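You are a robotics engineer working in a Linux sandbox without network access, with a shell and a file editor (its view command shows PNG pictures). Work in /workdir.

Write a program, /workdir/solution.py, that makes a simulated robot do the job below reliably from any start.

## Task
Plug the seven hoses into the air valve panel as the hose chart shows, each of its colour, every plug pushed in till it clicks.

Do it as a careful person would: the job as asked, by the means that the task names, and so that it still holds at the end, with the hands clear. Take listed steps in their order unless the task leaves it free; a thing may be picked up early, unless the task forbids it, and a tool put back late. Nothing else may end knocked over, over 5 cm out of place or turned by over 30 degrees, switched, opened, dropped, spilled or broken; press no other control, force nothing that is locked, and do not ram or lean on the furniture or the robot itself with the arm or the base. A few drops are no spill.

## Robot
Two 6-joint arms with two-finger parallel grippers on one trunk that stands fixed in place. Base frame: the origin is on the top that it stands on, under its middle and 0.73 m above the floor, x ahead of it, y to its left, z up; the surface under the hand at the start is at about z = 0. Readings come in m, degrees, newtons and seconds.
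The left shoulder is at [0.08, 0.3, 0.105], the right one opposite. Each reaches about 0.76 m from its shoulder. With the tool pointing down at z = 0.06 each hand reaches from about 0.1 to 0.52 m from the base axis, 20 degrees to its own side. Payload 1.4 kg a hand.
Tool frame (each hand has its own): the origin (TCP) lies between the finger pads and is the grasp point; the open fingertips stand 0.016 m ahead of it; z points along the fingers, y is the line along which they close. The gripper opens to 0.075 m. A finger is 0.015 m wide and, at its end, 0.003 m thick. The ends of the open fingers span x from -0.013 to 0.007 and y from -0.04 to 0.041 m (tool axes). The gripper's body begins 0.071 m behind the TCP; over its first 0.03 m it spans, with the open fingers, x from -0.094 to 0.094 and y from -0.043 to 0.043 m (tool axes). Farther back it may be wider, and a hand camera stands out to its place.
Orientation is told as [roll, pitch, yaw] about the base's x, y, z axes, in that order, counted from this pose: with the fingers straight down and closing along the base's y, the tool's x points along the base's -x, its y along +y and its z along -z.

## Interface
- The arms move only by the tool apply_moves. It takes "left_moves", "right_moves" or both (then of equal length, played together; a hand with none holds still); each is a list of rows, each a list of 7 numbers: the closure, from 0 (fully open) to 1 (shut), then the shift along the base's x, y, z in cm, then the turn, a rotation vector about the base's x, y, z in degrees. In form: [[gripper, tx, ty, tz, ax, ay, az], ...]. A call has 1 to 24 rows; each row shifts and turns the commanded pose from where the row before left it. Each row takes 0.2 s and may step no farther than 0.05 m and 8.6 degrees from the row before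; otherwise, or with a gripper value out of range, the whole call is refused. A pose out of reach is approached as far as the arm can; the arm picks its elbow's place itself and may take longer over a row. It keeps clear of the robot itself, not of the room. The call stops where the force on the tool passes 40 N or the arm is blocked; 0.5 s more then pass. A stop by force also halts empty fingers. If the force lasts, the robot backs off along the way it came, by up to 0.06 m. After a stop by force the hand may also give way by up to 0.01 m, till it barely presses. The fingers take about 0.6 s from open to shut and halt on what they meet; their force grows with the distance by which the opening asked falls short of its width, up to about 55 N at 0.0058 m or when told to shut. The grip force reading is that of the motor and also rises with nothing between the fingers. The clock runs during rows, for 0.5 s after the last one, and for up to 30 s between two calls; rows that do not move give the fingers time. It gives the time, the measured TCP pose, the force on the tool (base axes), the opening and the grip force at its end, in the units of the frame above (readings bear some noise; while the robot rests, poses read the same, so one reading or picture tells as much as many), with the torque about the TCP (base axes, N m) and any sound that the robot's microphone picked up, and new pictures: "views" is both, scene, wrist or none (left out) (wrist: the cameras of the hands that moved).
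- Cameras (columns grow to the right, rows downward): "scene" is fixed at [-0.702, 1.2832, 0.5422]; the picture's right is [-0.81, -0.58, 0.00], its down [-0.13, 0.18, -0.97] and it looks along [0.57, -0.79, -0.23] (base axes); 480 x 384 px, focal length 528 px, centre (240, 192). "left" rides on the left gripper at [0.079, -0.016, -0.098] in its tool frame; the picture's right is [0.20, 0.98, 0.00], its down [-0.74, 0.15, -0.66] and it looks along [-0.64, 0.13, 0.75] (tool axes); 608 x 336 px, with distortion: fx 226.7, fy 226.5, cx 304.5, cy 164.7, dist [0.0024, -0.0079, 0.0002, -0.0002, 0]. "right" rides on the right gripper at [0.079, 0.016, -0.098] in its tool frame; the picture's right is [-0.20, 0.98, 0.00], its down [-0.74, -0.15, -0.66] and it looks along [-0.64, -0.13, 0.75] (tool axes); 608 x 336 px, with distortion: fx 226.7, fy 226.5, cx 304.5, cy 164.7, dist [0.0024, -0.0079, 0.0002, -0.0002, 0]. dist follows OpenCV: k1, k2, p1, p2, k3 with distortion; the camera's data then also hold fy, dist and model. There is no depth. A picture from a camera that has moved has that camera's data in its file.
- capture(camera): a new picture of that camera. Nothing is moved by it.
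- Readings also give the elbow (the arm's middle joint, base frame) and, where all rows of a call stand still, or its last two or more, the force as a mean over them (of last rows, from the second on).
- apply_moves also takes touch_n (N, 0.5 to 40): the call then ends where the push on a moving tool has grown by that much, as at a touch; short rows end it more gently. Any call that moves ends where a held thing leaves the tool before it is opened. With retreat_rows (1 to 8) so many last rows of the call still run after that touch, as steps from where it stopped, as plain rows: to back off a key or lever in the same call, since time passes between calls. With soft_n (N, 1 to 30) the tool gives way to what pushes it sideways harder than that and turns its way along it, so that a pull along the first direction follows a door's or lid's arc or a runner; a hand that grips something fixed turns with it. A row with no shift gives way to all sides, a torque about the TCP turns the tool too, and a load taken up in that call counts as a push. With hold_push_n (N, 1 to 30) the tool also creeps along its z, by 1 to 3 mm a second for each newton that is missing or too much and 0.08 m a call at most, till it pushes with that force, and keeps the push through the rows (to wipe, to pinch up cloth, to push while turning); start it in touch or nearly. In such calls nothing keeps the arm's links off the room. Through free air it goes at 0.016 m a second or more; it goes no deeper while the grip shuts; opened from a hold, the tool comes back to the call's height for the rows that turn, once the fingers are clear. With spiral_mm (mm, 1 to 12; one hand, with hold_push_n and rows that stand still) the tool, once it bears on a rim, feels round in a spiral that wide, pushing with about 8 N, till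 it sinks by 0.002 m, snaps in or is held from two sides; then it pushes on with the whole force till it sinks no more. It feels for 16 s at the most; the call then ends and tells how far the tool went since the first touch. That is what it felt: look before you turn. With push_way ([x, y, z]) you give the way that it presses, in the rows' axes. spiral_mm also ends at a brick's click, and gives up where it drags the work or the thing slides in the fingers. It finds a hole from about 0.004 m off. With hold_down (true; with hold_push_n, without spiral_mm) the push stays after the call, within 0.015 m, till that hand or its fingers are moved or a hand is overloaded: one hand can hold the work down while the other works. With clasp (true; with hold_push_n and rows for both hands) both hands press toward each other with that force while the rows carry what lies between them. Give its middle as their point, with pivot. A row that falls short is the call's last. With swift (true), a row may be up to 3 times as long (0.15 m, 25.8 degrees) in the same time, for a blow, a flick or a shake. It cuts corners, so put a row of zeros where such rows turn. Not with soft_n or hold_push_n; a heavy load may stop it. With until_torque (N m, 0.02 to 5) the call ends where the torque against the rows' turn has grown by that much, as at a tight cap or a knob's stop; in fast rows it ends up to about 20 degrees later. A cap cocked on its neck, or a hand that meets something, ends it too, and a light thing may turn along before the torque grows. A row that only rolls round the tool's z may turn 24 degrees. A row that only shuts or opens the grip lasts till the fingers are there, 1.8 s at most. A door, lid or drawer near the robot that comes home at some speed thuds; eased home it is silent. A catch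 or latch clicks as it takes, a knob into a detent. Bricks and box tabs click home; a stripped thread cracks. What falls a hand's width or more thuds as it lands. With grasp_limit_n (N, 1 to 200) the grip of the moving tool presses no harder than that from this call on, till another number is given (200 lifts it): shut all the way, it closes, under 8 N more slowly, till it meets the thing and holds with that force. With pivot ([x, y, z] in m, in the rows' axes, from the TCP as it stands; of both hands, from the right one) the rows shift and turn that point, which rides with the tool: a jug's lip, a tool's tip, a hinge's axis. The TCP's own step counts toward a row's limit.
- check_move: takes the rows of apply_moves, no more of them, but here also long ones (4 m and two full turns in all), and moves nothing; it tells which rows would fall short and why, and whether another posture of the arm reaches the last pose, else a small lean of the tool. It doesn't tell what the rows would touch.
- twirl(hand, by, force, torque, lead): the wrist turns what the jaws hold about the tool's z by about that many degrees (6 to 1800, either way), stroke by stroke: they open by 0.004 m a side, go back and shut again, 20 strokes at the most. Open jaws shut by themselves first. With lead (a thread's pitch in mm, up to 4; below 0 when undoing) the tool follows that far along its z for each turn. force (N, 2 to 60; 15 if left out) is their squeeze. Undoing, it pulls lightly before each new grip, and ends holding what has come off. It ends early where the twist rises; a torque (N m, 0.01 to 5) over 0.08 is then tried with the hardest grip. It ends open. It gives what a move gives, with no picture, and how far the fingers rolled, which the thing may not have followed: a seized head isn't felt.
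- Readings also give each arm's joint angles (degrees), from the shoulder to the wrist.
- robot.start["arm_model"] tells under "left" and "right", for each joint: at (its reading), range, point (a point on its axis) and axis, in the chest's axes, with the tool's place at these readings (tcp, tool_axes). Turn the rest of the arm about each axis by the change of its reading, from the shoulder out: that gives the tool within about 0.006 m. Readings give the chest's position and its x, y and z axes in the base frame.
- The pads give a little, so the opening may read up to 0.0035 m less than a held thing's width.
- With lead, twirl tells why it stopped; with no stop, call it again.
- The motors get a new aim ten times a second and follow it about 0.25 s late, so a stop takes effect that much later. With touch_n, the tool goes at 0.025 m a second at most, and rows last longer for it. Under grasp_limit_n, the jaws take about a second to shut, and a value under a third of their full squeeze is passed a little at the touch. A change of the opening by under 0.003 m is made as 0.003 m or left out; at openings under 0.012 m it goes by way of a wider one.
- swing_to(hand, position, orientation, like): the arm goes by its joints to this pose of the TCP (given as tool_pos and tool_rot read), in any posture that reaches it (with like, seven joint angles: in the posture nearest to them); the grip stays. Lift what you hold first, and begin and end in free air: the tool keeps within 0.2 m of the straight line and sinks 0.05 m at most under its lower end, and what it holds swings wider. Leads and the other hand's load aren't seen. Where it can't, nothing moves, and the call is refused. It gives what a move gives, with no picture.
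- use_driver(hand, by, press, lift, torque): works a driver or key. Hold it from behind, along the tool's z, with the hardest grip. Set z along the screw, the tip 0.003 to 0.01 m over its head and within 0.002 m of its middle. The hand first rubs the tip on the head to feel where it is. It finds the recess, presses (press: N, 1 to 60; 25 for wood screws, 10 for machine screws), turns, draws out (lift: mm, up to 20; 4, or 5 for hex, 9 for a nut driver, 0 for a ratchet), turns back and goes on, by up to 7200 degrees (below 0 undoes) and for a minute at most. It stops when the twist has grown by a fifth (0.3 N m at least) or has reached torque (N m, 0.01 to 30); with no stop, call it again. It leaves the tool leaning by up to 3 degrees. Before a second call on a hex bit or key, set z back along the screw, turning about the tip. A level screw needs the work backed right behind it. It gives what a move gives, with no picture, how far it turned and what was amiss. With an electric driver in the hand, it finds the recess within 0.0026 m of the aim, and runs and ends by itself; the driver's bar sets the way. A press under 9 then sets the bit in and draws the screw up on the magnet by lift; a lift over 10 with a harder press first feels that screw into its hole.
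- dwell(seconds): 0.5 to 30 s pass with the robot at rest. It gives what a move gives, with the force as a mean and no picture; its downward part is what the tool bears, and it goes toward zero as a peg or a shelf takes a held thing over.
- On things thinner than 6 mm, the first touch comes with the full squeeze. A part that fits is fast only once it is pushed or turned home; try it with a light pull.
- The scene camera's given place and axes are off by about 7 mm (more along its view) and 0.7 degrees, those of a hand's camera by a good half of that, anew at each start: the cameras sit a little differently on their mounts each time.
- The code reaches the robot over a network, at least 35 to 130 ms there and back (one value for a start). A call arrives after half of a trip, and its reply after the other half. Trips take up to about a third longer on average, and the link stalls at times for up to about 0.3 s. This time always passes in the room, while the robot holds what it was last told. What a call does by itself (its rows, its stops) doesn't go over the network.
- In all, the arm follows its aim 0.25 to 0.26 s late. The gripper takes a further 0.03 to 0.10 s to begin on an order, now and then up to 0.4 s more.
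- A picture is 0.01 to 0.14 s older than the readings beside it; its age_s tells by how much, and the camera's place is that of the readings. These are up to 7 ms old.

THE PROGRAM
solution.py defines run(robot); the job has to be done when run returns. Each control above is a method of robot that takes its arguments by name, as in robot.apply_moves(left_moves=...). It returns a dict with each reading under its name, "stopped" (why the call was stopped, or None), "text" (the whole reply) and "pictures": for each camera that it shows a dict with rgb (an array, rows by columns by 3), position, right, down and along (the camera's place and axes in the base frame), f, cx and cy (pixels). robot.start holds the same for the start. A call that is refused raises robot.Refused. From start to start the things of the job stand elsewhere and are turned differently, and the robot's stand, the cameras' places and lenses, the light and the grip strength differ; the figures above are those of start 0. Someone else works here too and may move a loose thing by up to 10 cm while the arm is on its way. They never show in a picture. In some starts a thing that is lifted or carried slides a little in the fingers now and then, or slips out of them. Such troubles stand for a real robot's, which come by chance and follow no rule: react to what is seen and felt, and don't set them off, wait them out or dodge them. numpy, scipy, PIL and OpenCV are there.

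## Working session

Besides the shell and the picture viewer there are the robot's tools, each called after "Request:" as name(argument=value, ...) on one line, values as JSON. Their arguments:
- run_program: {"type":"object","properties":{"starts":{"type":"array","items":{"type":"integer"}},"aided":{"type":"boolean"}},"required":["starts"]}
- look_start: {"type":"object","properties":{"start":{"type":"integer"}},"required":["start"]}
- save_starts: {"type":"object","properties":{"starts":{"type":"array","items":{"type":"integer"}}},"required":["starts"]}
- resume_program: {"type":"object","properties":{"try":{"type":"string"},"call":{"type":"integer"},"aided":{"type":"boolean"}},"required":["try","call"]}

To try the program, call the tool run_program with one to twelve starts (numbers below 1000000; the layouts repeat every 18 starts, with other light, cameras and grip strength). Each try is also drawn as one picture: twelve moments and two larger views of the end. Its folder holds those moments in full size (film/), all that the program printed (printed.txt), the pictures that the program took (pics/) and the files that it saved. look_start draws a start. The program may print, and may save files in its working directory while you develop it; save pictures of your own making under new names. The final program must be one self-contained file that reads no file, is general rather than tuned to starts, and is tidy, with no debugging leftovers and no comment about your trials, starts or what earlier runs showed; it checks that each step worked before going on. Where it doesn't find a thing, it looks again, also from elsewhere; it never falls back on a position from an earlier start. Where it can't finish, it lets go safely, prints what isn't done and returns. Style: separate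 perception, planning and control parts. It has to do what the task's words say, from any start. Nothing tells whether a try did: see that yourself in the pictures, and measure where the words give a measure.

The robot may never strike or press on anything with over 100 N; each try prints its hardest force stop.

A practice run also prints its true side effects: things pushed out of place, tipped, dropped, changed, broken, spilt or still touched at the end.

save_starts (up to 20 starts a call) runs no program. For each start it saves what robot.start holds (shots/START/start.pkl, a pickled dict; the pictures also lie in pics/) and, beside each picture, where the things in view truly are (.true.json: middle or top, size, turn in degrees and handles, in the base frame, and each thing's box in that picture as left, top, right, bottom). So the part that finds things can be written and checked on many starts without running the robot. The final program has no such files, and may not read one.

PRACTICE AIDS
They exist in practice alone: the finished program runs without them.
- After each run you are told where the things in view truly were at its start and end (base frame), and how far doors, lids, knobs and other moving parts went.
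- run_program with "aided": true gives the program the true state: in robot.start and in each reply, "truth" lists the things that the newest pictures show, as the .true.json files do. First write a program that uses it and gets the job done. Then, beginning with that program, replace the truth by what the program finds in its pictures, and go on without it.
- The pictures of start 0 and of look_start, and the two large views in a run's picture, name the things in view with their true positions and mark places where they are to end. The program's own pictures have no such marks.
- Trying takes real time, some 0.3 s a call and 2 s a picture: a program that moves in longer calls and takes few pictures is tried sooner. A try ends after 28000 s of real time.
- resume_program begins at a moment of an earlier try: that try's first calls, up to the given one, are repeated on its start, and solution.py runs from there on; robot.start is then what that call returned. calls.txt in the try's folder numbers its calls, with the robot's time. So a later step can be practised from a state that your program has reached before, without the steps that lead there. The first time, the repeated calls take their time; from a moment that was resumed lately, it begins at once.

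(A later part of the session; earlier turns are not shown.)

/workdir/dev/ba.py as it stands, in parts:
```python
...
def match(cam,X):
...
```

Request:
run_program(starts=[19,23,31,33,29,27,21,22], aided=true)

```text
start 19: the program ran to its end; ended at 1542 s after 849 calls; force stops 3, the hardest at 40 N; side effects: none; picture: runs/035_start19/film.png
truly, at the start (base frame, m): blue air hose middle [0.2, 0.331, 0.003]; blue hose plug middle [0.238, 0.259, 0.006], turned 172.0 degrees; blue air hose middle [0.278, -0.266, 0.003]; blue hose plug middle [0.213, -0.216, 0.006], turned -161.0 degrees; blue hose plug middle [0.249, -0.189, 0.006], turned -173.0 degrees; blue air hose middle [0.375, -0.291, 0.003]; blue hose plug middle [0.317, -0.233, 0.006], turned -177.0 degrees; blue hose plug middle [0.356, -0.21, 0.006], turned 147.0 degrees; yellow air hose middle [0.317, 0.383, 0.003]; yellow hose plug middle [0.322, 0.277, 0.006], turned 163.0 degrees; yellow hose plug middle [0.365, 0.288, 0.006], turned 171.0 degrees; yellow air hose middle [0.421, -0.355, 0.003]; yellow hose plug middle [0.44, -0.25, 0.006], turned 141.0 degrees; yellow hose plug middle [0.482, -0.268, 0.006], turned 116.0 degrees; red air hose middle [0.44, 0.347, 0.003]; red hose plug middle [0.413, 0.26, 0.006], turned 152.0 degrees
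truly, at the end (base frame, m): blue air hose middle [0.335, -0.001, 0.078]; blue hose plug middle [0.346, 0.02, 0.05], turned -122.0 degrees; blue hose plug middle [0.283, 0.02, 0.049], turned -113.0 degrees; blue air hose middle [0.286, 0.132, 0.07]; blue hose plug middle [0.283, 0.062, 0.049], turned -82.0 degrees; blue hose plug middle [0.33, 0.155, 0.049], turned 81.0 degrees; blue air hose middle [0.303, -0.07, 0.067]; blue hose plug middle [0.283, -0.022, 0.049], turned -72.0 degrees; blue hose plug middle [0.33, -0.115, 0.049], turned 171.0 degrees; yellow air hose middle [0.391, 0.05, 0.103]; yellow hose plug middle [0.375, 0.155, 0.049], turned -105.0 degrees; yellow hose plug middle [0.363, -0.046, 0.049], turned -75.0 degrees; yellow air hose middle [0.349, -0.031, 0.058]; yellow hose plug middle [0.375, -0.115, 0.049], turned -37.0 degrees; yellow hose plug middle [0.363, 0.086, 0.049], turned -166.0 degrees; red air hose middle [0.446, -0.01, 0.108]
Hose 2-9: the blue plug is no longer where it was; trying again.
Hose 1-4: the plug did not turn between the fingers; trying again.
Hose 3-6: the right arm was held up; trying again.
Hose 3-6: the plug does not sit well in the fingers; trying again.
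Hose 3-6: the blue plug keeps moving away; trying again.
Hose 3-6: the plug has slipped out; trying again.
Hose 3-6: the right arm was held up; trying again.
All seven hoses are plugged in.

start 23: the program ran to its end; ended at 2309 s after 1302 calls; force stops 1, the hardest at 40 N; side effects: none; picture: runs/035_start23/film.png
truly, at the start (base frame, m): blue air hose middle [0.213, 0.402, 0.003]; blue hose plug middle [0.156, 0.343, 0.006], turned 129.0 degrees; blue hose plug middle [0.195, 0.322, 0.006], turned 132.0 degrees; blue air hose middle [0.165, -0.081, 0.003]; blue hose plug middle [0.115, -0.017, 0.006], turned -174.0 degrees; blue hose plug middle [0.156, 0.001, 0.006], turned 174.0 degrees; blue air hose middle [0.319, -0.227, 0.003]; blue hose plug middle [0.316, -0.146, 0.006], turned 150.0 degrees; blue hose plug middle [0.359, -0.156, 0.006], turned 138.0 degrees; yellow air hose middle [0.328, 0.486, 0.016]; yellow hose plug middle [0.31, 0.384, 0.006], turned 173.0 degrees; yellow hose plug middle [0.335, 0.382, 0.007], turned -173.0 degrees; yellow air hose middle [0.479, -0.224, 0.003]; yellow hose plug middle [0.452, -0.121, 0.006], turned 154.0 degrees; yellow hose plug middle [0.497, -0.119, 0.006], turned 156.0 degrees; red air hose middle [0.398, 0.458, 0.003]
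truly, at the end (base frame, m): blue air hose middle [0.291, 0.187, 0.079]; blue air hose middle [0.339, 0.122, 0.063]; blue hose plug middle [0.345, 0.12, 0.049], turned 19.0 degrees; blue hose plug middle [0.283, 0.12, 0.049], turned -22.0 degrees; blue air hose middle [0.321, 0.011, 0.066]; blue hose plug middle [0.33, -0.015, 0.049], turned 121.0 degrees; blue hose plug middle [0.283, 0.078, 0.049], turned -80.0 degrees; yellow air hose middle [0.407, 0.151, 0.114]; yellow air hose middle [0.325, 0.086, 0.081]; yellow hose plug middle [0.375, -0.015, 0.049], turned -72.0 degrees; red air hose middle [0.424, 0.119, 0.116]; red hose plug middle [0.389, 0.098, 0.049], turned -107.0 degrees; red air hose middle [0.431, 0.191, 0.115]; red hose plug middle [0.46, 0.245, 0.049], turned -90.0 degrees
Hose 5-10: the yellow plug has moved; trying again.
Hose 7-8: the plug could not be brought upright; trying again.
Hose 2-9: the plug could not be brought upright; trying again.
Hose 2-9: a pose is out of reach; trying again.
Hose 2-9: the plug does not sit well in the fingers; trying again.
Hose 2-9: the plug does not sit well in the fingers; trying again.
Hose 2-9: the left arm was held up; trying again.
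Hose 2-9: the fingers did not close on the plug's body; trying again.
Hose 2-9: the plug does not sit well in the fingers; trying again.
Hose 2-9: the plug does not sit well in the fingers; trying again.
Hose 2-9: the fingers did not close on the plug's body; trying again.
Hose 2-9: the fingers did not close on the plug's body; trying again.
Hose 2-9: the fingers did not close on the plug's body; trying again.
Hose 2-9: the blue plug keeps moving away; trying again.
Hose 2-9: the plug does not sit well in the fingers; trying again.
Hose 2-9: the plug does not sit well in the fingers; trying again.
Hose 2-9: the plug does not sit well in the fingers; trying again.
Hose 2-9: the plug does not sit well in the fingers; trying again.
Hose 2-9: the fingers did not get down to the plug; trying again.
Hose 2-9: the plug does not sit well in the fingers; trying again.
Hose 2-9: the fingers did not close on the plug's body; trying again.
All seven hoses are plugged in.

start 31: the program ran to its end; ended at 2244 s after 1343 calls; force stops 0; side effects: none; picture: runs/035_start31/film.png
truly, at the start (base frame, m): blue air hose middle [0.128, 0.474, 0.003]; blue hose plug middle [0.177, 0.409, 0.006], turned -178.0 degrees; blue air hose middle [0.127, 0.036, 0.003]; blue hose plug middle [0.109, 0.116, 0.006], turned 160.0 degrees; blue hose plug middle [0.154, 0.113, 0.006], turned 148.0 degrees; blue air hose middle [0.332, -0.082, 0.003]; blue hose plug middle [0.319, -0.001, 0.006], turned 157.0 degrees; blue hose plug middle [0.363, -0.006, 0.006], turned 144.0 degrees; yellow air hose middle [0.277, 0.561, 0.003]; yellow hose plug middle [0.319, 0.463, 0.006], turned -176.0 degrees; yellow hose plug middle [0.355, 0.489, 0.006], turned -168.0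 degrees; yellow air hose middle [0.512, -0.113, 0.003]; yellow hose plug middle [0.428, -0.047, 0.006], turned -169.0 degrees; yellow hose plug middle [0.463, -0.018, 0.006], turned -167.0 degrees; red air hose middle [0.409, 0.58, 0.003]; red hose plug middle [0.401, 0.489, 0.006], turned 164.0 degrees
truly, at the end (base frame, m): blue air hose middle [0.293, 0.286, 0.069]; blue hose plug middle [0.283, 0.263, 0.049], turned -166.0 degrees; blue hose plug middle [0.33, 0.355, 0.049], turned -105.0 degrees; blue air hose middle [0.324, 0.201, 0.109]; blue hose plug middle [0.345, 0.22, 0.049], turned -81.0 degrees; blue hose plug middle [0.283, 0.22, 0.049], turned -57.0 degrees; yellow air hose middle [0.381, 0.256, 0.081]; yellow hose plug middle [0.375, 0.355, 0.049], turned -104.0 degrees; yellow air hose middle [0.341, 0.191, 0.069]; yellow hose plug middle [0.363, 0.286, 0.049], turned 170.0 degrees; red air hose middle [0.428, 0.241, 0.05]; red hose plug middle [0.46, 0.215, 0.049], turned -43.0 degrees; red hose plug middle [0.389, 0.198, 0.049], turned 16.0 degrees; red air hose middle [0.389, 0.303, 0.072]; red hose plug middle [0.46, 0.345, 0.049], turned -81.0 degrees; red hose plug middle [0.389, 0.242, 0.049], turned -42.0 degrees
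The plug in socket 13 has come out.
Hose 12-14: the red plug keeps moving away; trying again.
Hose 12-14: the fingers did not close on the plug's body; trying again.
Hose 12-14: the red plug keeps moving away; trying again.
Hose 12-14: a pose is out of reach; trying again.
Hose 12-14: the plug did not turn between the fingers; trying again.
Hose 5-10: the plug does not sit well in the fingers; trying again.
Hose 2-9: the fingers did not close on the plug's body; trying again.
Hose 1-4: the plug did not go into socket 1; trying again.
Hose 1-4: the plug does not sit well in the fingers; trying again.
Hose 1-4: the plug did not go into socket 1; trying again.
Hose 3-6: the blue plug keeps moving away; trying again.
Hose 3-6: the plug could not be brought upright; trying again.
Hose 3-6: the fingers did not close on the plug's body; trying again.
All seven hoses are plugged in.

start 33: the program ran to its end; ended at 1904 s after 1195 calls; force stops 1, the hardest at 40 N; side effects: none; picture: runs/035_start33/film.png
truly, at the start (base frame, m): blue air hose middle [0.253, 0.335, 0.003]; blue hose plug middle [0.196, 0.277, 0.006], turned 129.0 degrees; blue hose plug middle [0.235, 0.255, 0.006], turned 132.0 degrees; blue air hose middle [0.216, -0.262, 0.003]; blue hose plug middle [0.181, -0.188, 0.006], turned 173.0 degrees; blue hose plug middle [0.226, -0.18, 0.006], turned 161.0 degrees; blue air hose middle [0.329, -0.23, 0.003]; blue hose plug middle [0.315, -0.15, 0.006], turned 157.0 degrees; blue hose plug middle [0.36, -0.155, 0.006], turned 145.0 degrees; yellow air hose middle [0.338, 0.424, 0.003]; yellow hose plug middle [0.323, 0.318, 0.006], turned 152.0 degrees; yellow hose plug middle [0.368, 0.321, 0.006], turned 160.0 degrees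; yellow air hose middle [0.397, -0.27, 0.003]; yellow hose plug middle [0.44, -0.172, 0.006], turned 116.0 degrees; yellow hose plug middle [0.477, -0.198, 0.006], turned 118.0 degrees; red air hose middle [0.442, 0.381, 0.003]
truly, at the end (base frame, m): blue air hose middle [0.325, 0.064, 0.068]; blue hose plug middle [0.283, 0.07, 0.049], turned -124.0 degrees; blue hose plug middle [0.345, 0.07, 0.049], turned -87.0 degrees; blue air hose middle [0.283, -0.031, 0.083]; blue hose plug middle [0.33, -0.065, 0.049], turned -55.0 degrees; blue air hose middle [0.293, 0.181, 0.073]; blue hose plug middle [0.33, 0.205, 0.049], turned 33.0 degrees; blue hose plug middle [0.283, 0.112, 0.049], turned -52.0 degrees; yellow air hose middle [0.339, 0.111, 0.071]; yellow hose plug middle [0.363, 0.004, 0.049], turned -167.0 degrees; yellow hose plug middle [0.375, 0.205, 0.05], turned -107.0 degrees; yellow air hose middle [0.392, 0.037, 0.108]; yellow hose plug middle [0.375, -0.065, 0.049], turned -71.0 degrees; yellow hose plug middle [0.363, 0.136, 0.049], turned 148.0 degrees; red air hose middle [0.441, 0.031, 0.102]; red hose plug middle [0.389, 0.048, 0.049], turned -50.0 degrees
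Hose 11-13: the left arm was held up; trying again.
Hose 7-8: the plug could not be brought upright; trying again.
Hose 2-9: the fingers did not get down to the plug; trying again.
Hose 2-9: the plug could not be brought upright; trying again.
Hose 1-4: the plug did not go into socket 4; trying again.
Hose 1-4: the fingers did not close on the plug's body; trying again.
Hose 1-4: the plug does not sit well in the fingers; trying again.
Hose 1-4: the left arm was held up; trying again.
Hose 1-4: the left arm was held up; trying again.
All seven hoses are plugged in.

start 29: the program ran to its end; ended at 4777 s after 2898 calls; force stops 5, the hardest at 40 N; side effects: none; picture: runs/035_start29/film.png
truly, at the start (base frame, m): blue air hose middle [0.14, -0.288, 0.003]; blue air hose middle [0.317, -0.432, 0.003]; blue hose plug middle [0.325, -0.351, 0.006], turned 142.0 degrees; blue hose plug middle [0.367, -0.367, 0.006], turned 130.0 degrees; yellow air hose middle [0.368, 0.288, 0.003]; yellow hose plug middle [0.338, 0.186, 0.006], turned 144.0 degrees; yellow hose plug middle [0.383, 0.182, 0.006], turned 152.0 degrees; yellow air hose middle [0.416, -0.438, 0.003]; yellow hose plug middle [0.455, -0.339, 0.006], turned 119.0 degrees; yellow hose plug middle [0.492, -0.364, 0.006], turned 121.0 degrees; red air hose middle [0.436, 0.276, 0.003]; red hose plug middle [0.415, 0.187, 0.006], turned 156.0 degrees; red hose plug middle [0.46, 0.188, 0.006], turned 159.0 degrees; red air hose middle [0.552, 0.256, 0.003]; red hose plug middle [0.55, 0.165, 0.006], turned 168.0 degrees; hose chart middle [0.673, -0.089, 0.133], turned -89.0 degrees
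truly, at the end (base frame, m): blue air hose middle [0.266, 0.005, 0.085]; blue hose plug middle [0.283, -0.038, 0.05], turned 142.0 degrees; blue hose plug middle [0.33, 0.055, 0.052], turned -110.0 degrees; blue air hose middle [0.279, -0.068, 0.056]; blue hose plug middle [0.283, -0.08, 0.049], turned -147.0 degrees; blue air hose middle [0.322, -0.161, 0.064]; blue hose plug middle [0.283, -0.122, 0.049], turned 153.0 degrees; yellow air hose middle [0.373, -0.055, 0.084]; yellow hose plug middle [0.363, -0.146, 0.049], turned -102.0 degrees; yellow hose plug middle [0.375, 0.055, 0.05], turned -111.0 degrees; yellow air hose middle [0.367, -0.116, 0.09]; yellow hose plug middle [0.375, -0.215, 0.049], turned -90.0 degrees; yellow hose plug middle [0.363, -0.014, 0.049], turned -142.0 degrees; red air hose middle [0.405, -0.086, 0.07]; red hose plug middle [0.389, -0.102, 0.049], turned -13.0 degrees; red hose plug middle [0.46, -0.085, 0.049], turned -113.0 degrees
3: the fingers did not close on the plug's body; trying again.
Hose 11-13: the left arm was held up; trying again.
Hose 11-13: the fingers did not close on the plug's body; trying again.
Hose 2-9: the plug does not sit well in the fingers; trying again.
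Hose 2-9: the blue plug has moved; trying again.
Hose 2-9: the blue plug has moved; trying again.
Hose 2-9: the fingers did not close on the plug's body; trying again.
Hose 2-9: the fingers did not get down to the plug; trying again.
Hose 2-9: the fingers did not close on the plug's body; trying again.
Hose 2-9: the right arm was held up; trying again.
Hose 2-9: the fingers did not close on the plug's body; trying again.
Hose 2-9: the blue plug keeps moving away; trying again.
Hose 2-9: the fingers did not close on the plug's body; trying again.
Hose 2-9: the plug did not turn between the fingers; trying again.
Hose 2-9: the fingers did not close on the plug's body; trying again.
Hose 1-4: the left arm was held up; trying again.
Hose 2-9: the right arm was held up; trying again.
Hose 2-9: the blue plug is no longer where it was; trying again.
Hose 2-9: the fingers did not close on the plug's body; trying again.
Hose 2-9: the plug does not sit well in the fingers; trying again.
Hose 2-9: the fingers did not close on the plug's body; trying again.
Hose 2-9: the plug has slipped out; trying again.
Hose 2-9: the blue plug is no longer where it was; trying again.
Hose 2-9: the blue plug is no longer where it was; trying again.
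Hose 2-9: the plug has slipped out; trying again.
Hose 2-9: the blue plug keeps moving away; trying again.
Hose 2-9: the plug could not be brought upright; trying again.
Hose 2-9: the plug does not sit well in the fingers; trying again.
Hose 2-9: the fingers did not close on the plug's body; trying again.
Hose 2-9: the blue plug has moved; trying again.
Hose 2-9: the blue plug has moved; trying again.
Hose 2-9: the plug did not go into socket 9; trying again.
Hose 2-9: the plug could not be brought upright; trying again.
Hose 2-9: the fingers did not close on the plug's body; trying again.
Hose 2-9: the plug does not sit well in the fingers; trying again.
Hose 2-9: the plug has slipped out; trying again.
Hose 2-9: no blue plug can be reached; trying again.
Hose 2-9: the blue plug keeps moving away; trying again.
Hose 2-9: the fingers did not close on the plug's body; trying again.
Hose 2-9: the fingers did not get down to the plug; trying again.
Not done: the blue hose from socket 2 to 9.

start 27: the program ran to its end; ended at 1966 s after 1190 calls; force stops 2, the hardest at 40 N; side effects: none; picture: runs/035_start27/film.png
truly, at the start (base frame, m): blue air hose middle [0.218, 0.225, 0.003]; blue hose plug middle [0.155, 0.172, 0.006], turned 123.0 degrees; blue hose plug middle [0.192, 0.147, 0.006], turned 127.0 degrees; blue air hose middle [0.142, -0.275, 0.003]; blue hose plug middle [0.156, -0.194, 0.006], turned 137.0 degrees; blue hose plug middle [0.197, -0.214, 0.006], turned 125.0 degrees; blue air hose middle [0.342, -0.36, 0.003]; blue hose plug middle [0.319, -0.282, 0.006], turned 163.0 degrees; blue hose plug middle [0.364, -0.282, 0.006], turned 151.0 degrees; yellow air hose middle [0.352, 0.317, 0.003]; yellow hose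 plug middle [0.327, 0.214, 0.006], turned 147.0 degrees; yellow hose plug middle [0.372, 0.213, 0.006], turned 155.0 degrees; yellow air hose middle [0.417, -0.377, 0.003]; yellow hose plug middle [0.401, -0.272, 0.006], turned 149.0 degrees; yellow hose plug middle [0.446, -0.274, 0.006], turned 151.0 degrees; red air hose middle [0.447, 0.281, 0.003]
truly, at the end (base frame, m): blue air hose middle [0.326, -0.058, 0.082]; blue hose plug middle [0.345, -0.03, 0.049], turned -131.0 degrees; blue hose plug middle [0.283, -0.03, 0.049], turned -121.0 degrees; blue air hose middle [0.286, -0.101, 0.084]; blue air hose middle [0.32, 0.086, 0.083]; blue hose plug middle [0.283, 0.012, 0.049], turned -164.0 degrees; blue hose plug middle [0.33, 0.105, 0.05], turned 138.0 degrees; yellow air hose middle [0.374, -0.02, 0.064]; yellow hose plug middle [0.363, -0.096, 0.049], turned -159.0 degrees; yellow hose plug middle [0.375, 0.105, 0.049], turned -111.0 degrees; yellow air hose middle [0.353, -0.059, 0.064]; yellow hose plug middle [0.363, 0.036, 0.049], turned 31.0 degrees; red air hose middle [0.424, -0.075, 0.071]; red hose plug middle [0.46, -0.035, 0.049], turned -118.0 degrees; red hose plug middle [0.389, -0.052, 0.049], turned 91.0 degrees; red air hose middle [0.403, 0.044, 0.074]
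Hose 11-13: the plug does not sit well in the fingers; trying again.
Hose 5-10: the fingers did not close on the plug's body; trying again.
Hose 5-10: the right arm was held up; trying again.
Hose 5-10: the fingers did not close on the plug's body; trying again.
Hose 5-10: the plug does not sit well in the fingers; trying again.
Hose 7-8: the fingers did not close on the plug's body; trying again.
Hose 7-8: the yellow plug keeps moving away; trying again.
Hose 7-8: the right arm was held up; trying again.
Hose 2-9: the fingers did not close on the plug's body; trying again.
Hose 1-4: no free way for the left hand; trying again.
Hose 1-4: no free way for the left hand; trying again.
Hose 1-4: the fingers did not close on the plug's body; trying again.
Hose 1-4: the plug could not be brought upright; trying again.
Hose 3-6: the plug does not sit well in the fingers; trying again.
Hose 3-6: the fingers did not close on the plug's body; trying again.
All seven hoses are plugged in.

start 21: the program ran to its end; ended at 4900 s after 2788 calls; force stops 3, the hardest at 56 N; side effects: none; picture: runs/035_start21/film.png
truly, at the start (base frame, m): blue air hose middle [0.191, -0.188, 0.003]; blue hose plug middle [0.173, -0.108, 0.006], turned 160.0 degrees; blue hose plug middle [0.218, -0.111, 0.006], turned 148.0 degrees; blue air hose middle [0.339, -0.278, 0.006]; blue hose plug middle [0.32, -0.198, 0.007], turned 9.0 degrees; blue hose plug middle [0.364, -0.203, 0.006], turned -2.0 degrees; yellow air hose middle [0.343, 0.348, 0.003]; yellow hose plug middle [0.363, 0.243, 0.006], turned 154.0 degrees; yellow air hose middle [0.397, -0.366, 0.003]; yellow hose plug middle [0.357, -0.267, 0.006], turned 92.0 degrees; yellow hose plug middle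 [0.402, -0.26, 0.006], turned 163.0 degrees; red air hose middle [0.421, 0.367, 0.003]; red hose plug middle [0.417, 0.276, 0.006], turned 167.0 degrees; red hose plug middle [0.461, 0.285, 0.006], turned 170.0 degrees; red air hose middle [0.514, 0.355, 0.003]; red hose plug middle [0.51, 0.264, 0.006], turned 167.0 degrees
truly, at the end (base frame, m): blue air hose middle [0.301, 0.093, 0.071]; blue hose plug middle [0.283, 0.062, 0.049], turned 56.0 degrees; blue hose plug middle [0.33, 0.155, 0.049], turned -107.0 degrees; blue air hose middle [0.224, -0.024, 0.063]; blue hose plug middle [0.22, -0.048, 0.02], turned -103.0 degrees; blue air hose middle [0.267, -0.058, 0.02]; blue hose plug middle [0.283, -0.064, 0.017], turned -101.0 degrees; blue hose plug middle [0.234, -0.062, 0.006], turned -153.0 degrees; yellow air hose middle [0.348, 0.055, 0.06]; yellow hose plug middle [0.363, -0.046, 0.049], turned 106.0 degrees; yellow hose plug middle [0.375, 0.155, 0.049], turned -113.0 degrees; yellow air hose middle [0.362, -0.036, 0.072]; yellow hose plug middle [0.375, -0.115, 0.049], turned -56.0 degrees; red air hose middle [0.416, -0.014, 0.061]; red hose plug middle [0.389, -0.002, 0.052], turned 116.0 degrees
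p; trying again.
Hose 3-6: the left arm was held up; trying again.
Hose 3-6: the left arm was held up; trying again.
Hose 3-6: the left arm was held up; trying again.
Hose 3-6: the left arm was held up; trying again.
Hose 3-6: the left arm was held up; trying again.
Hose 3-6: the left arm was held up; trying again.
Hose 3-6: the left arm was held up; trying again.
Hose 3-6: the fingers did not close on the plug's body; trying again.
Hose 3-6: a pose is out of reach; trying again.
Hose 3-6: the plug did not turn between the fingers; trying again.
Hose 3-6: the left arm was held up; trying again.
Hose 3-6: the right arm was held up; trying again.
Hose 3-6: the right arm was held up; trying again.
Hose 3-6: the blue plug is no longer where it was; trying again.
Hose 3-6: the fingers did not close on the plug's body; trying again.
Hose 3-6: the right arm was held up; trying again.
The plug in socket 2 has come out.
Hose 3-6: the left arm was held up; trying again.
Hose 3-6: the blue plug is no longer where it was; trying again.
Hose 2-9: the other plug of the hose in socket 9 was not found; trying again.
Hose 2-9: the plug does not sit well in the fingers; trying again.
Hose 2-9: the blue plug keeps moving away; trying again.
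Hose 2-9: the plug does not sit well in the fingers; trying again.
Hose 2-9: the plug has slipped out; trying again.
Hose 2-9: the left arm was held up; trying again.
Hose 2-9: the fingers did not get down to the plug; trying again.
Hose 2-9: the fingers did not close on the plug's body; trying again.
Hose 2-9: the plug has slipped out; trying again.
Hose 2-9: the right arm was held up; trying again.
Hose 2-9: the fingers did not close on the plug's body; trying again.
Hose 2-9: the plug has slipped out; trying again.
Hose 3-6: the plug could not be brought upright; trying again.
Hose 3-6: no blue plug can be reached; trying again.
Hose 3-6: no blue plug can be reached; trying again.
Hose 3-6: no blue plug can be reached; trying again.
Hose 3-6: no blue plug can be reached; trying again.
Hose 3-6: no blue plug can be reached; trying again.
Hose 3-6: no blue plug can be reached; trying again.
Hose 3-6: no blue plug can be reached; trying again.
Hose 3-6: no blue plug can be reached; trying again.
Hose 3-6: no blue plug can be reached; trying again.
Hose 3-6: no blue plug can be reached; trying again.
Hose 3-6: no blue plug can be reached; trying again.
Not done: the blue hose from socket 2 to 9.
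Not done: the blue hose from socket 3 to 6.

start 22: the program ran to its end; ended at 4068 s after 2344 calls; force stops 2, the hardest at 40 N; side effects: none; picture: runs/035_start22/film.png
truly, at the start (base frame, m): blue air hose middle [0.165, 0.205, 0.003]; blue hose plug middle [0.155, 0.123, 0.006], turned 167.0 degrees; blue hose plug middle [0.2, 0.13, 0.006], turned 170.0 degrees; blue air hose middle [0.191, -0.3, 0.003]; blue hose plug middle [0.213, -0.221, 0.006], turned 133.0 degrees; blue hose plug middle [0.251, -0.244, 0.006], turned 120.0 degrees; blue air hose middle [0.346, -0.305, 0.003]; blue hose plug middle [0.309, -0.232, 0.006], turned 174.0 degrees; blue hose plug middle [0.353, -0.223, 0.006], turned 162.0 degrees; yellow air hose middle [0.301, 0.352, 0.003]; yellow hose plug middle [0.278, 0.248, 0.006], turned 148.0 degrees; yellow hose plug middle [0.323, 0.248, 0.006], turned 156.0 degrees; yellow air hose middle [0.497, -0.342, 0.003]; yellow hose plug middle [0.44, -0.252, 0.006], turned 172.0 degrees; yellow hose plug middle [0.482, -0.236, 0.006], turned 174.0 degrees; red air hose middle [0.383, 0.333, 0.003]
truly, at the end (base frame, m): blue air hose middle [0.33, 0.018, 0.075]; blue hose plug middle [0.283, 0.02, 0.049], turned 147.0 degrees; blue hose plug middle [0.345, 0.02, 0.049], turned -7.0 degrees; blue air hose middle [0.306, -0.056, 0.059]; blue hose plug middle [0.283, -0.022, 0.049], turned -63.0 degrees; blue hose plug middle [0.33, -0.115, 0.049], turned -68.0 degrees; blue air hose middle [0.309, 0.133, 0.066]; blue hose plug middle [0.33, 0.155, 0.049], turned -13.0 degrees; blue hose plug middle [0.283, 0.062, 0.049], turned 73.0 degrees; yellow air hose middle [0.4, 0.054, 0.113];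 yellow hose plug middle [0.363, -0.046, 0.049], turned 161.0 degrees; yellow hose plug middle [0.375, 0.155, 0.049], turned -122.0 degrees; yellow air hose middle [0.338, -0.019, 0.073]; yellow hose plug middle [0.375, -0.115, 0.049], turned -91.0 degrees; yellow hose plug middle [0.363, 0.086, 0.049], turned 136.0 degrees; red air hose middle [0.42, -0.006, 0.133]
Hose 11-13: the left arm was held up; trying again.
Hose 2-9: the plug could not be brought upright; trying again.
Hose 2-9: a pose is out of reach; trying again.
Hose 2-9: the blue plug has moved; trying again.
Hose 2-9: the plug does not sit well in the fingers; trying again.
Hose 2-9: the plug did not turn between the fingers; trying again.
Hose 2-9: the plug does not sit well in the fingers; trying again.
Hose 2-9: the fingers did not close on the plug's body; trying again.
Hose 2-9: the plug did not go into socket 9; trying again.
Hose 2-9: the blue plug keeps moving away; trying again.
Hose 2-9: the blue plug keeps moving away; trying again.
Hose 2-9: the plug has slipped out; trying again.
Hose 2-9: the plug does not sit well in the fingers; trying again.
Hose 1-4: the plug could not be brought upright; trying again.
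Hose 1-4: the plug could not be brought upright; trying again.
Hose 1-4: the plug does not sit well in the fingers; trying again.
Hose 1-4: the plug did not turn between the fingers; trying again.
Hose 1-4: the fingers did not close on the plug's body; trying again.
Hose 1-4: the other plug of the hose in socket 1 was not found; trying again.
Hose 1-4: the fingers did not close on the plug's body; trying again.
Hose 1-4: the other plug of the hose in socket 1 was not found; trying again.
Hose 1-4: the other plug of the hose in socket 4 was not found; trying again.
Hose 1-4: the other plug of the hose in socket 1 was not found; trying again.
Hose 1-4: a pose is out of reach; trying again.
Hose 1-4: the blue plug keeps moving away; trying again.
Hose 3-6: the right arm was held up; trying again.
The plug in socket 1 has come out.
Hose 2-9: the plug does not sit well in the fingers; trying again.
Hose 2-9: the blue plug is no longer where it was; trying again.
Hose 2-9: the fingers did not close on the plug's body; trying again.
Hose 2-9: the plug did not go into socket 9; trying again.
Hose 2-9: the plug did not come out of socket 2; trying again.
Hose 2-9: the right arm was held up; trying again.
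Hose 1-4: the plug did not turn between the fingers; trying again.
Hose 1-4: no blue plug can be reached; trying again.
Hose 1-4: the blue plug is no longer where it was; trying again.
Hose 1-4: the blue plug is no longer where it was; trying again.
Hose 1-4: the blue plug is no longer where it was; trying again.
All seven hoses are plugged in.
```

```bash
cd /workdir; for r in runs/035_*; do echo $r $(tail -1 $r/dev.txt); done; cp -r src dev/src_035; cat dev/s2.sh
```

```text
runs/035_start19 [849] END sim 1542 real 4061 pics 194
runs/035_start21 [2788] END sim 4900 real 13908 pics 601
runs/035_start22 [2344] END sim 4068 real 12245 pics 488
runs/035_start23 [1302] END sim 2309 real 6326 pics 312
runs/035_start27 [1190] END sim 1966 real 5713 pics 251
runs/035_start29 [2898] END sim 4777 real 14875 pics 594
runs/035_start31 [1343] END sim 2244 real 6735 pics 299
runs/035_start33 [1195] END sim 1904 real 5757 pics 235
#!/bin/bash
# very short log
grep -E "plug_in =|TROUBLE|STOP|REFUSED|Error|scan ->| take [lr]| unplug [lr]|stand_up| insert [0-9]|pop|thud|inspect ->|END" /workdir/runs/$1/dev.txt | grep -v "STOP.*changed by as" | awk -v f=${2:-0} '{n=substr($1,2)+0; if(n>=f)print}' | sed -E "s/plug_in ==== \(Hose\(colour='(.)[a-z]*', sockets=\(([0-9]+), ([0-9]+)\)\), ([A-Za-z0-9]+), [0-9.]+\) sim ([0-9]+).*/\n== \1\2-\3 t\5/; s/ \| p\[[^]]*\]//; s/ +/ /g; s/\| tool.*lean/L/; s/along -11.0//; s/\| truth.*\(est [0-9]+\)//; s/\([0-9.]+s\)//; s/ (red|blue|yellow)//; s/stand_up/su/; s/sense //; s/slope //; s/ end /\>/; s/insert/ins/; s/land None//; s/TROUBLE [a-z_]+/!!/; s/\. / /g; s/\.\]/]/g; s/(take [lr])[a-z]+ \[[^]]*\] ax\[[^]]*\] sc [0-9.]+/\1/; s/(ins [0-9]+) \[[^]]*\]/\1/; s/lean/L/; s/\[ /[/g" | cut -c1-90 | tr '\n' ' ' | sed 's/ *\[\([0-9]*\)\] *== /\n[\1] == /g' | sed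 -E 's/ \[[0-9]+\] (take|scan|su|ins|!!|>|STOP|unplug)/; \1/g' | head -${3:-200}; echo
```

```bash
cd /workdir; for r in 19 23; do echo "#### $r"; dev/s2.sh 035_start$r | cut -c1-330; done
```

```text
#### 19

[12] == r12-14 t27; take l phi 170  L 11 o 30; su [20 162] 1 25>80; ins 5 h -92 L 13 land [420 317 10]
[47] == r12-14 t92; scan -> [521 200 10] ax[8.9 -3.6 -2.9] sc 0.77 views 4 sure 1 ; take l phi 150  L 20 o 30; su [80 144] 1 40>80; ins 12 h -106 L 13
[104] == r12-14 t180; unplug left from 5 phi 70 along -5.0 L 20; > heard: pop; ins 14 h -90 L 20
[136] == r11-13 t223; take l phi 10  L 10 o 30; su [94 144] -1 25>80; ins 13 h 58 L 25 land [422 307 10]
[187] == r11-13 t302; scan -> [447 233 10] ax[-7.8 5.7 -2.6] sc 0.90 views 2 sure 1 ; take l phi 0  L 16 o 30; su [80 144] -1 25>90; ins 11 h 43 L 18
[227] == y5-10 t364; take l phi 170  L 11 o 30; su [-3 162] 1 25>80; ins 5 h -107 L 9 land [320 373 10]
[263] == y5-10 t423; scan -> [433 392 7] ax[3.7 9.3 -0 ] sc 0.68 views 3 sure 1 ; take l phi 170  L 10 o 30; su [-105 12] 1 25>80; su [-105 12] 1 70>80; ins 10 h -162 L 1 ; STOP stopped in row 8 (left hand): the force on the tool passed its limit a
[311] == y7-8 t506; take r phi 170  L 10 o 30; su [20 -162] 1 25>80; ins 7 h 90 L 10 land [153 -115 10]; ins 7 h 135 L 5 land [153 -115 10]
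[348] == y7-8 t582; scan -> [300 -171 7] ax[-9.9 -1.3 -0.4] sc 0.94 views 3 sure 1 ; take l phi 180  L 8 o 21; su [-105 12] 1 25>90; ins 8 h 59 L 13
[388] == b2-9 t659; take l phi 170  L 10 o 30; su [-97 162] 1 25>80; ins 2 h -120 L 15 land [177 82 10]
[421] == b2-9 t716; scan -> [243 51 26] ax[0.6 -0.5 -10 ] sc 0.94 views 2 sure 1 ; take l phi 100 along -5.0 L 14 o 30; !! the plug is no longer where it was
[430] == b2-9 t740; scan -> [239 -1 20] ax[1.9 -7.1 -6.8] sc 0.57 views 4 sure 1 ; take l phi 140  L 27 o 30; su [-105 60] 1 55>90; ins 9 h -119 L 1
[477] == b1-4 t819; take r phi 170  L 10 o 30; su [-50 -162] 1 25>80; ins 1 h 92 L 6 land [195 -27 10]
[514] == b1-4 t888; scan -> [243 26 21] ax[-6.7 2.1 -7.1] sc 0.96 views 2 sure 1 ; take l phi 150  L 23 o 30; su [-105 131] 1 55>80; !! the plug did not turn between the fingers
[545] == b1-4 t966; scan -> [206 72 7] ax[-2.2 -9.8 -0.4] sc 0.99 views 2 sure 1 ; take l phi 170  L 11 o 30; su [-105 108] 1 25>80; ins 4 h 75 L 10 ; STOP stopped in row 8 (left hand): the force on the tool passed its limit a
[582] == b3-6 t1025; take r phi 170  L 11 o 30; su [-50 -162] 1 25>90; ins 6 h 107 L 5 land [299 -236 10]
[617] == b3-6 t1087; scan -> [308 -154 24] ax[4.7 -2.5 -8.5] sc 0.75 views 4 sure 1 ; take r phi 120  L 16 o 30; su [-105 -108] 1 70>80; ins 3 h 76 L 14 ; !! the right arm was held up; !! the right arm was held up
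[648] == b3-6 t1161; scan -> [309 -159 15] ax[8.3 -3.2 -4.6] sc 0.89 views 3 sure 1 ; take r phi 150  L 53 o 30; su [-97 -162] 1 40>80; !! the plug does not sit well in the fingers
[685] == b3-6 t1230; scan -> [272 -162 7] ax[10 0.1 -0.3] sc 0.92 views 3 sure 1 ; take r phi 170  L 33 o 21; !! the plug keeps moving away
[710] == b3-6 t1268; unplug right from 6 phi 70 along -5.0 L 20; > heard: pop; ins 6 h -0 L 20 land [298 -236 10]; !! the plug has slipped out
[724] == b3-6 t1301; scan -> [261 -189 7] ax[9.9 1.6 0.1] sc 0.92 views 2 sure 1 ; take r phi 160  L 21 o 30; su [-97 -162] 1 25>80; STOP stopped in row 13 (right hand): the held thing left the tool; the comm; > heard: thud [741] HELD UP q [38 3 114.9 59.9 84 -54.8] goal [36.4 0.8 117 59.3 80.3 -56.2] from [39 7.; !! the right a
[743] == b3-6 t1341; scan -> [256 -181 7] ax[6.7 7.4 0.4] sc 0.84 views 3 sure 1 ; take r phi 150  L 30 o 30; su [-105 -60] 1 40>70; ins 3 h 106 L 37 land [195 -110 10]; su [20 -162] -1 25>80; ins 6 h -55 L 6 land [330 -240 10]
[797] == b3-6 t1440; scan -> [304 -186 8] ax[-3 -9.5 -1.2] sc 0.99 views 2 sure 1 ; take l phi 150  L 25 o 30; su [-105 -131] 1 25>80; su [-105 -131] 1 55>80; ins 3 h -120 L 10 ; STOP stopped in row 8 (left hand): the force on the tool passed its limit a; inspect -> [1, 2, 3, 4, 5, 6, 7, 8, 9, 10, 11, 12, 13, 14]  [849] END sim 
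#### 23

[32] == r12-14 t78; take l phi 0  L 3 o 30; su [94 144] -1 25>80; ins 13 h 88 L 11 land [416 404 10]
[75] == r12-14 t151; scan -> [446 355 11] ax[-7.3 6.1 -3 ] sc 0.75 views 3 sure 1 ; take l phi 10  L 9 o 30; su [94 144] -1 25>80; su [94 144] -1 55>80; ins 14 h 60 L 30
[134] == r12-14 t242; unplug left from 13 phi 90 along -5.0 L 0; > heard: pop; ins 12 h 75 L 0
[160] == r11-13 t275; take l phi 0  L 1 o 30; su [94 144] -1 25>80; ins 13 h 88 L 1 land [416 403 10]
[212] == r11-13 t347; scan -> [483 392 11] ax[-4.1 8.6 -3 ] sc 0.99 views 2 sure 1 ; take l phi 10  L 8 o 30; su [20 162] -1 25>90; ins 11 h 72 L 10
[251] == y5-10 t411; take l phi 170  L 10 o 30; !! the plug has moved
[259] == y5-10 t430; scan -> [306 387 7] ax[-1.7 -9.8 -0 ] sc 0.99 views 2 sure 1 ; take l phi 0  L 5 o 30; su [-74 162] -1 25>70; ins 5 h 71 L 18 land [316 471 10]
[297] == y5-10 t490; scan -> [279 424 7] ax[-9 4.3 0.4] sc 0.79 views 3 sure 1 ; take l phi 0  L 2 o 30; su [-74 162] -1 25>80; ins 10 h -4 L 9
[336] == y7-8 t557; take r phi 170  L 11 o 30; su [-50 -162] 1 25>80; ins 7 h 109 L 30 land [181 96 10]
[376] == y7-8 t623; scan -> [444 -277 8] ax[3.5 -9.2 1.8] sc 0.57 views 8 sure 1 ; take r phi -10  L 1 o 30; !! the plug could not be brought upright
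[415] == y7-8 t708; scan -> [217 -186 7] ax[-2.6 -9.7 -0.1] sc 0.96 views 2 sure 1 ; take l phi 170  L 11 o 30; su [-105 -60] 1 25>90; ins 8 h 75 L 0 ; STOP stopped in row 8 (left hand): the force on the tool passed its limit a
[453] == b2-9 t774; take l phi 0  L 1 o 30; su [-97 -162] -1 25>80; ins 2 h -64 L 5 land [194 30 10]
[487] == b2-9 t831; scan -> [240 87 24] ax[-2.9 4.5 -8.4] sc 0.90 views 2 sure 1 ; take r phi 120  L 18 o 30; su [-105 -36] 1 55>70; !! the plug could not be brought upright
[515] == b2-9 t899; scan -> [238 86 11] ax[0.6 9.5 -3.1] sc 0.89 views 2 sure 1 ; take r phi 160  L 26 o 30; su [-105 -60] 1 25>70; ins 9 h 16 L 25 ; !! a pose is out of reach
[549] == b2-9 t961; scan -> [235 84 7] ax[4 9.2 0.2] sc 0.93 views 2 sure 1 ; take r phi 150  L 33 o 30; su [-105 -36] 1 25>70; !! the plug does not sit well in the fingers
[573] == b2-9 t1008; unplug left from 2 phi 80 along -5.0 L 10; > heard: pop; ins 2 h -90 L 10 land [195 30 10]
[602] == b2-9 t1060; scan -> [229 107 7] ax[6.6 7.5 0.1] sc 0.96 views 2 sure 1 ; take l phi 170  L 18 o 30; su [-105 60] 1 25>90; !! the plug does not sit well in the fingers
[632] == b2-9 t1119; scan -> [243 107 7] ax[-0.1 -10 0.1] sc 0.89 views 2 sure 1 ; take l phi 180  L 56 o 21; !! the left arm was held up
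[645] == b2-9 t1139; scan -> [240 108 7] ax[-0.1 -10 0 ] sc 0.93 views 2 sure 1 ; take l phi 170  L 42 o 21; !! the fingers did not close on the plug's body
[659] == b2-9 t1166; unplug left from 2 phi 70 along -5.0 L 20; > heard: pop; ins 2 h -135 L 20 land [195 30 10]
[683] == b2-9 t1205; scan -> [235 123 7] ax[3.1 -9.5 0.1] sc 0.93 views 2 sure 1 ; take l phi 170  L 17 o 30; su [-105 -60] 1 25>90; !! the plug does not sit well in the fingers
[708] == b2-9 t1252; scan -> [237 74 7] ax[3.1 -9.5 0.1] sc 0.92 views 2 sure 1 ; take l phi 160  L 25 o 30; su [-105 60] 1 25>70; !! the plug does not sit well in the fingers
[733] == b2-9 t1298; scan -> [238 111 7] ax[2.6 -9.6 0 ] sc 0.89 views 3 sure 1 ; take l phi 170  L 28 o 30; !! the fingers did not close on the plug's body
[747] == b2-9 t1321; unplug left from 2 phi 80 along -5.0 L 10; > heard: pop; ins 2 h -150 L 10 land [195 30 10]
[772] == b2-9 t1359; scan -> [238 131 7] ax[-1.7 -9.8 -0 ] sc 0.88 views 2 sure 1 ; take l phi 170  L 46 o 21; !! the fingers did not close on the plug's body
[791] == b2-9 t1388; scan -> [240 128 7] ax[-1.3 -9.9 -0.1] sc 0.91 views 2 sure 1 ; take l phi 170  L 51 o 21; !! the fingers did not close on the plug's body
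[803] == b2-9 t1407; scan -> [238 128 7] ax[-1.8 -9.8 -0 ] sc 0.91 views 2 sure 1 ; take l phi 170  L 47 o 21; !! the plug keeps moving away
[827] == b1-4 t1445; take l phi 0  L 1 o 30; su [-74 162] -1 25>80; ins 4 h 73 L 8 land [267 362 10]
[862] == b1-4 t1506; scan -> [306 318 26] ax[3.7 4.2 -8.3] sc 0.72 views 3 sure 1 ; take l phi 120  L 8 o 30; su [-105 108] 1 70>80; su [-97 162] 1 55>80; ins 1 h -123 L 12
[906] == b3-6 t1572; take r phi 170  L 10 o 30; su [-50 -162] 1 25>80; ins 3 h 91 L 9 land [195 -12 10]
[940] == b3-6 t1632; scan -> [227 59 25] ax[-0.7 3.4 -9.4] sc 0.85 views 3 sure 1 ; take r phi 120  L 16 o 30; su [-105 -108] 1 55>80; ins 6 h -59 L 7 ; inspect -> [1, 2, 3, 4, 5, 6, 7, 8, 10, 11, 12, 13, 14]
[982] == b2-9 t1706; scan -> [237 125 7] ax[-1.2 -9.9 0.5] sc 0.74 views 3 sure 1 ; take l phi 150  L 42 o 21; su [-105 12] 1 25>70; !! the plug does not sit well in the fingers
[1022] == b2-9 t1787; scan -> [224 116 7] ax[2.2 -9.7 -0.1] sc 0.76 views 4 sure 1 ; take l phi 170  L 18 o 30; su [-105 108] 1 25>70; !! the plug does not sit well in the fingers
[1052] == b2-9 t1842; scan -> [234 142 7] ax[3.8 -9.2 0.5] sc 0.92 views 3 sure 1 ; take l phi 170  L 19 o 30; su [-105 -108] 1 25>70; !! the plug does not sit well in the fingers
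[1077] == b2-9 t1893; unplug right from 2 phi 70 along -5.0 L 20; > heard: pop; ins 2 h 60 L 20 land [195 30 10]
[1110] == b2-9 t1949; scan -> [225 94 12] ax[8.8 -4.7 0.7] sc 0.94 views 2 sure 1 ; take l phi 150  L 40 o 30; su [-105 -12] 1 25>70; !! the plug does not sit well in the fingers
[1137] == b2-9 t2011; scan -> [230 125 7] ax[5.9 -8.1 -0.1] sc 0.94 views 3 sure 1 ; take l phi 140  L 40 o 30; !! the fingers did not get down to the plug
[1155] == b2-9 t2040; scan -> [230 125 10] ax[6 -8 0] sc 0.91 views 2 sure 1 ; take l phi 160  L 28 o 30; su [-105 -108] 1 25>70; !! the plug does not sit well in the fingers
[1179] == b2-9 t2093; unplug left from 2 phi 70 along -5.0 L 20; > heard: pop; ins 2 h -75 L 20 land [163 86 10]; su [-74 -162] -1 55>80; su [-105 -12] 1 55>70; ins 2 h 14 L 7 land [163 86 10]
[1231] == b2-9 t2182; scan -> [239 55 18] ax[2.2 7.6 -6.1] sc 0.79 views 3 sure 1 ; take l phi 60  L 23 o 30; !! the fingers did not close on the plug's body
[1245] == b2-9 t2211; scan -> [239 57 13] ax[1.6 9.1 -3.8] sc 0.93 views 2 sure 1 ; take r phi 150  L 46 o 30; su [-105 -131] 1 25>70; ins 9 h 62 L 20 ; inspect -> [1, 2, 3, 4, 5, 6, 7, 8, 9, 10, 11, 12, 13, 14]  [1302] END sim 2309 real 6326 pics 312 
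```

```bash
cd /workdir; cat > dev/st3.py <<'EOF'
import re,sys,collections,glob
C=collections.defaultdict(collections.Counter)
for run in sys.argv[1:]:
    txt=open(f'/workdir/runs/{run}/dev.txt').read()
    for blk in re.split(r'(?m)^(?=\[\d+\] plug_in ====)',txt)[1:]:
        g=re.match(r"\[(\d+)\] plug_in ==== \(Hose\(colour='(\w+)', sockets=\((\d+), (\d+)\)\), (\w+), (\d+)",blk)
        kind='unplug' if g[5]!='None' else 'first' if (re.search(r'insert \d+ .*land \[',blk) or 'scan ->' not in blk) else 'scan'
        t=re.search(r'TROUBLE (\w+) (.*)',blk)
        stage=''
        if t:
            pre=blk[:t.start()]; st=re.findall(r'(?m)^\[\d+\]  (take [lr]|take ->|stand_up|insert \d|unplug [lr]|scan ->)',pre); stage=st[-1].split()[0]+('>' if st[-1].endswith('>') else '') if st else ''
            if stage=='stand_up': stage+=str(pre[pre.rindex('stand_up'):].count('measure_held ->'))
        C[g[2],kind][stage+':'+re.sub(r'red |blue |yellow |\d+|left |right |the |plug ','',t[2]) if t else 'ok']+=1
for k in sorted(C):
    print(k,sum(C[k].values()))
    for a,n in C[k].most_common(): print('    ',n,a)
EOF
python3 dev/st3.py $(cd runs; ls -d 035_*)
```

```text
('blue', 'first') 59
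     30 ok
     8 :arm was held up
     7 :no can be reached
     4 take:is no longer where it was
     2 stand_up1:does not sit well in fingers
     2 :no free way for hand
     1 :no loose was found
     1 take:arm was held up
     1 insert:arm was held up
     1 insert:could not be brought upright
     1 stand_up1:did not turn between fingers
     1 insert:has slipped out
('blue', 'scan') 162
     29 take:fingers did not close on plug's body
     22 ok
     20 stand_up1:does not sit well in fingers
     12 take:keeps moving away
     8 scan>:no can be reached
     7 take:is no longer where it was
     7 stand_up1:arm was held up
     7 insert:did not go into socket 
     7 take:has moved
     6 stand_up1:did not turn between fingers
     5 insert:arm was held up
     5 scan>:other of hose in socket  was not found
     5 take:fingers did not get down to plug
     4 stand_up1:has slipped out
     4 insert:a pose is out of reach
     3 stand_up2:could not be brought upright
     2 stand_up0:arm was held up
     2 insert:could not be brought upright
     2 take:arm was held up
     2 insert:does not sit well in fingers
     2 take>:could not be brought upright
     1 stand_up0:has slipped out
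('blue', 'unplug') 35
     27 ok
     3 insert:has slipped out
     2 insert:does not sit well in fingers
     1 insert:arm was held up
     1 unplug:did not come out of socket 
     1 unplug:arm was held up
('red', 'first') 22
     18 ok
     2 insert:did not go into socket 
     1 :arm was held up
     1 stand_up1:does not sit well in fingers
('red', 'scan') 30
     17 ok
     4 take:fingers did not close on plug's body
     3 take:keeps moving away
     2 stand_up1:arm was held up
     1 take:arm was held up
     1 scan>:no can be reached
     1 stand_up1:did not turn between fingers
     1 stand_up0:arm was held up
('red', 'unplug') 12
     10 ok
     1 insert:did not go into socket 
     1 insert:a pose is out of reach
('yellow', 'first') 18
     16 ok
     1 take:has moved
     1 :arm was held up
('yellow', 'scan') 32
     16 ok
     6 take:fingers did not close on plug's body
     4 take:keeps moving away
     2 take>:could not be brought upright
     2 stand_up1:does not sit well in fingers
     1 stand_up1:did not turn between fingers
     1 stand_up1:arm was held up
('yellow', 'unplug') 4
     4 ok
```

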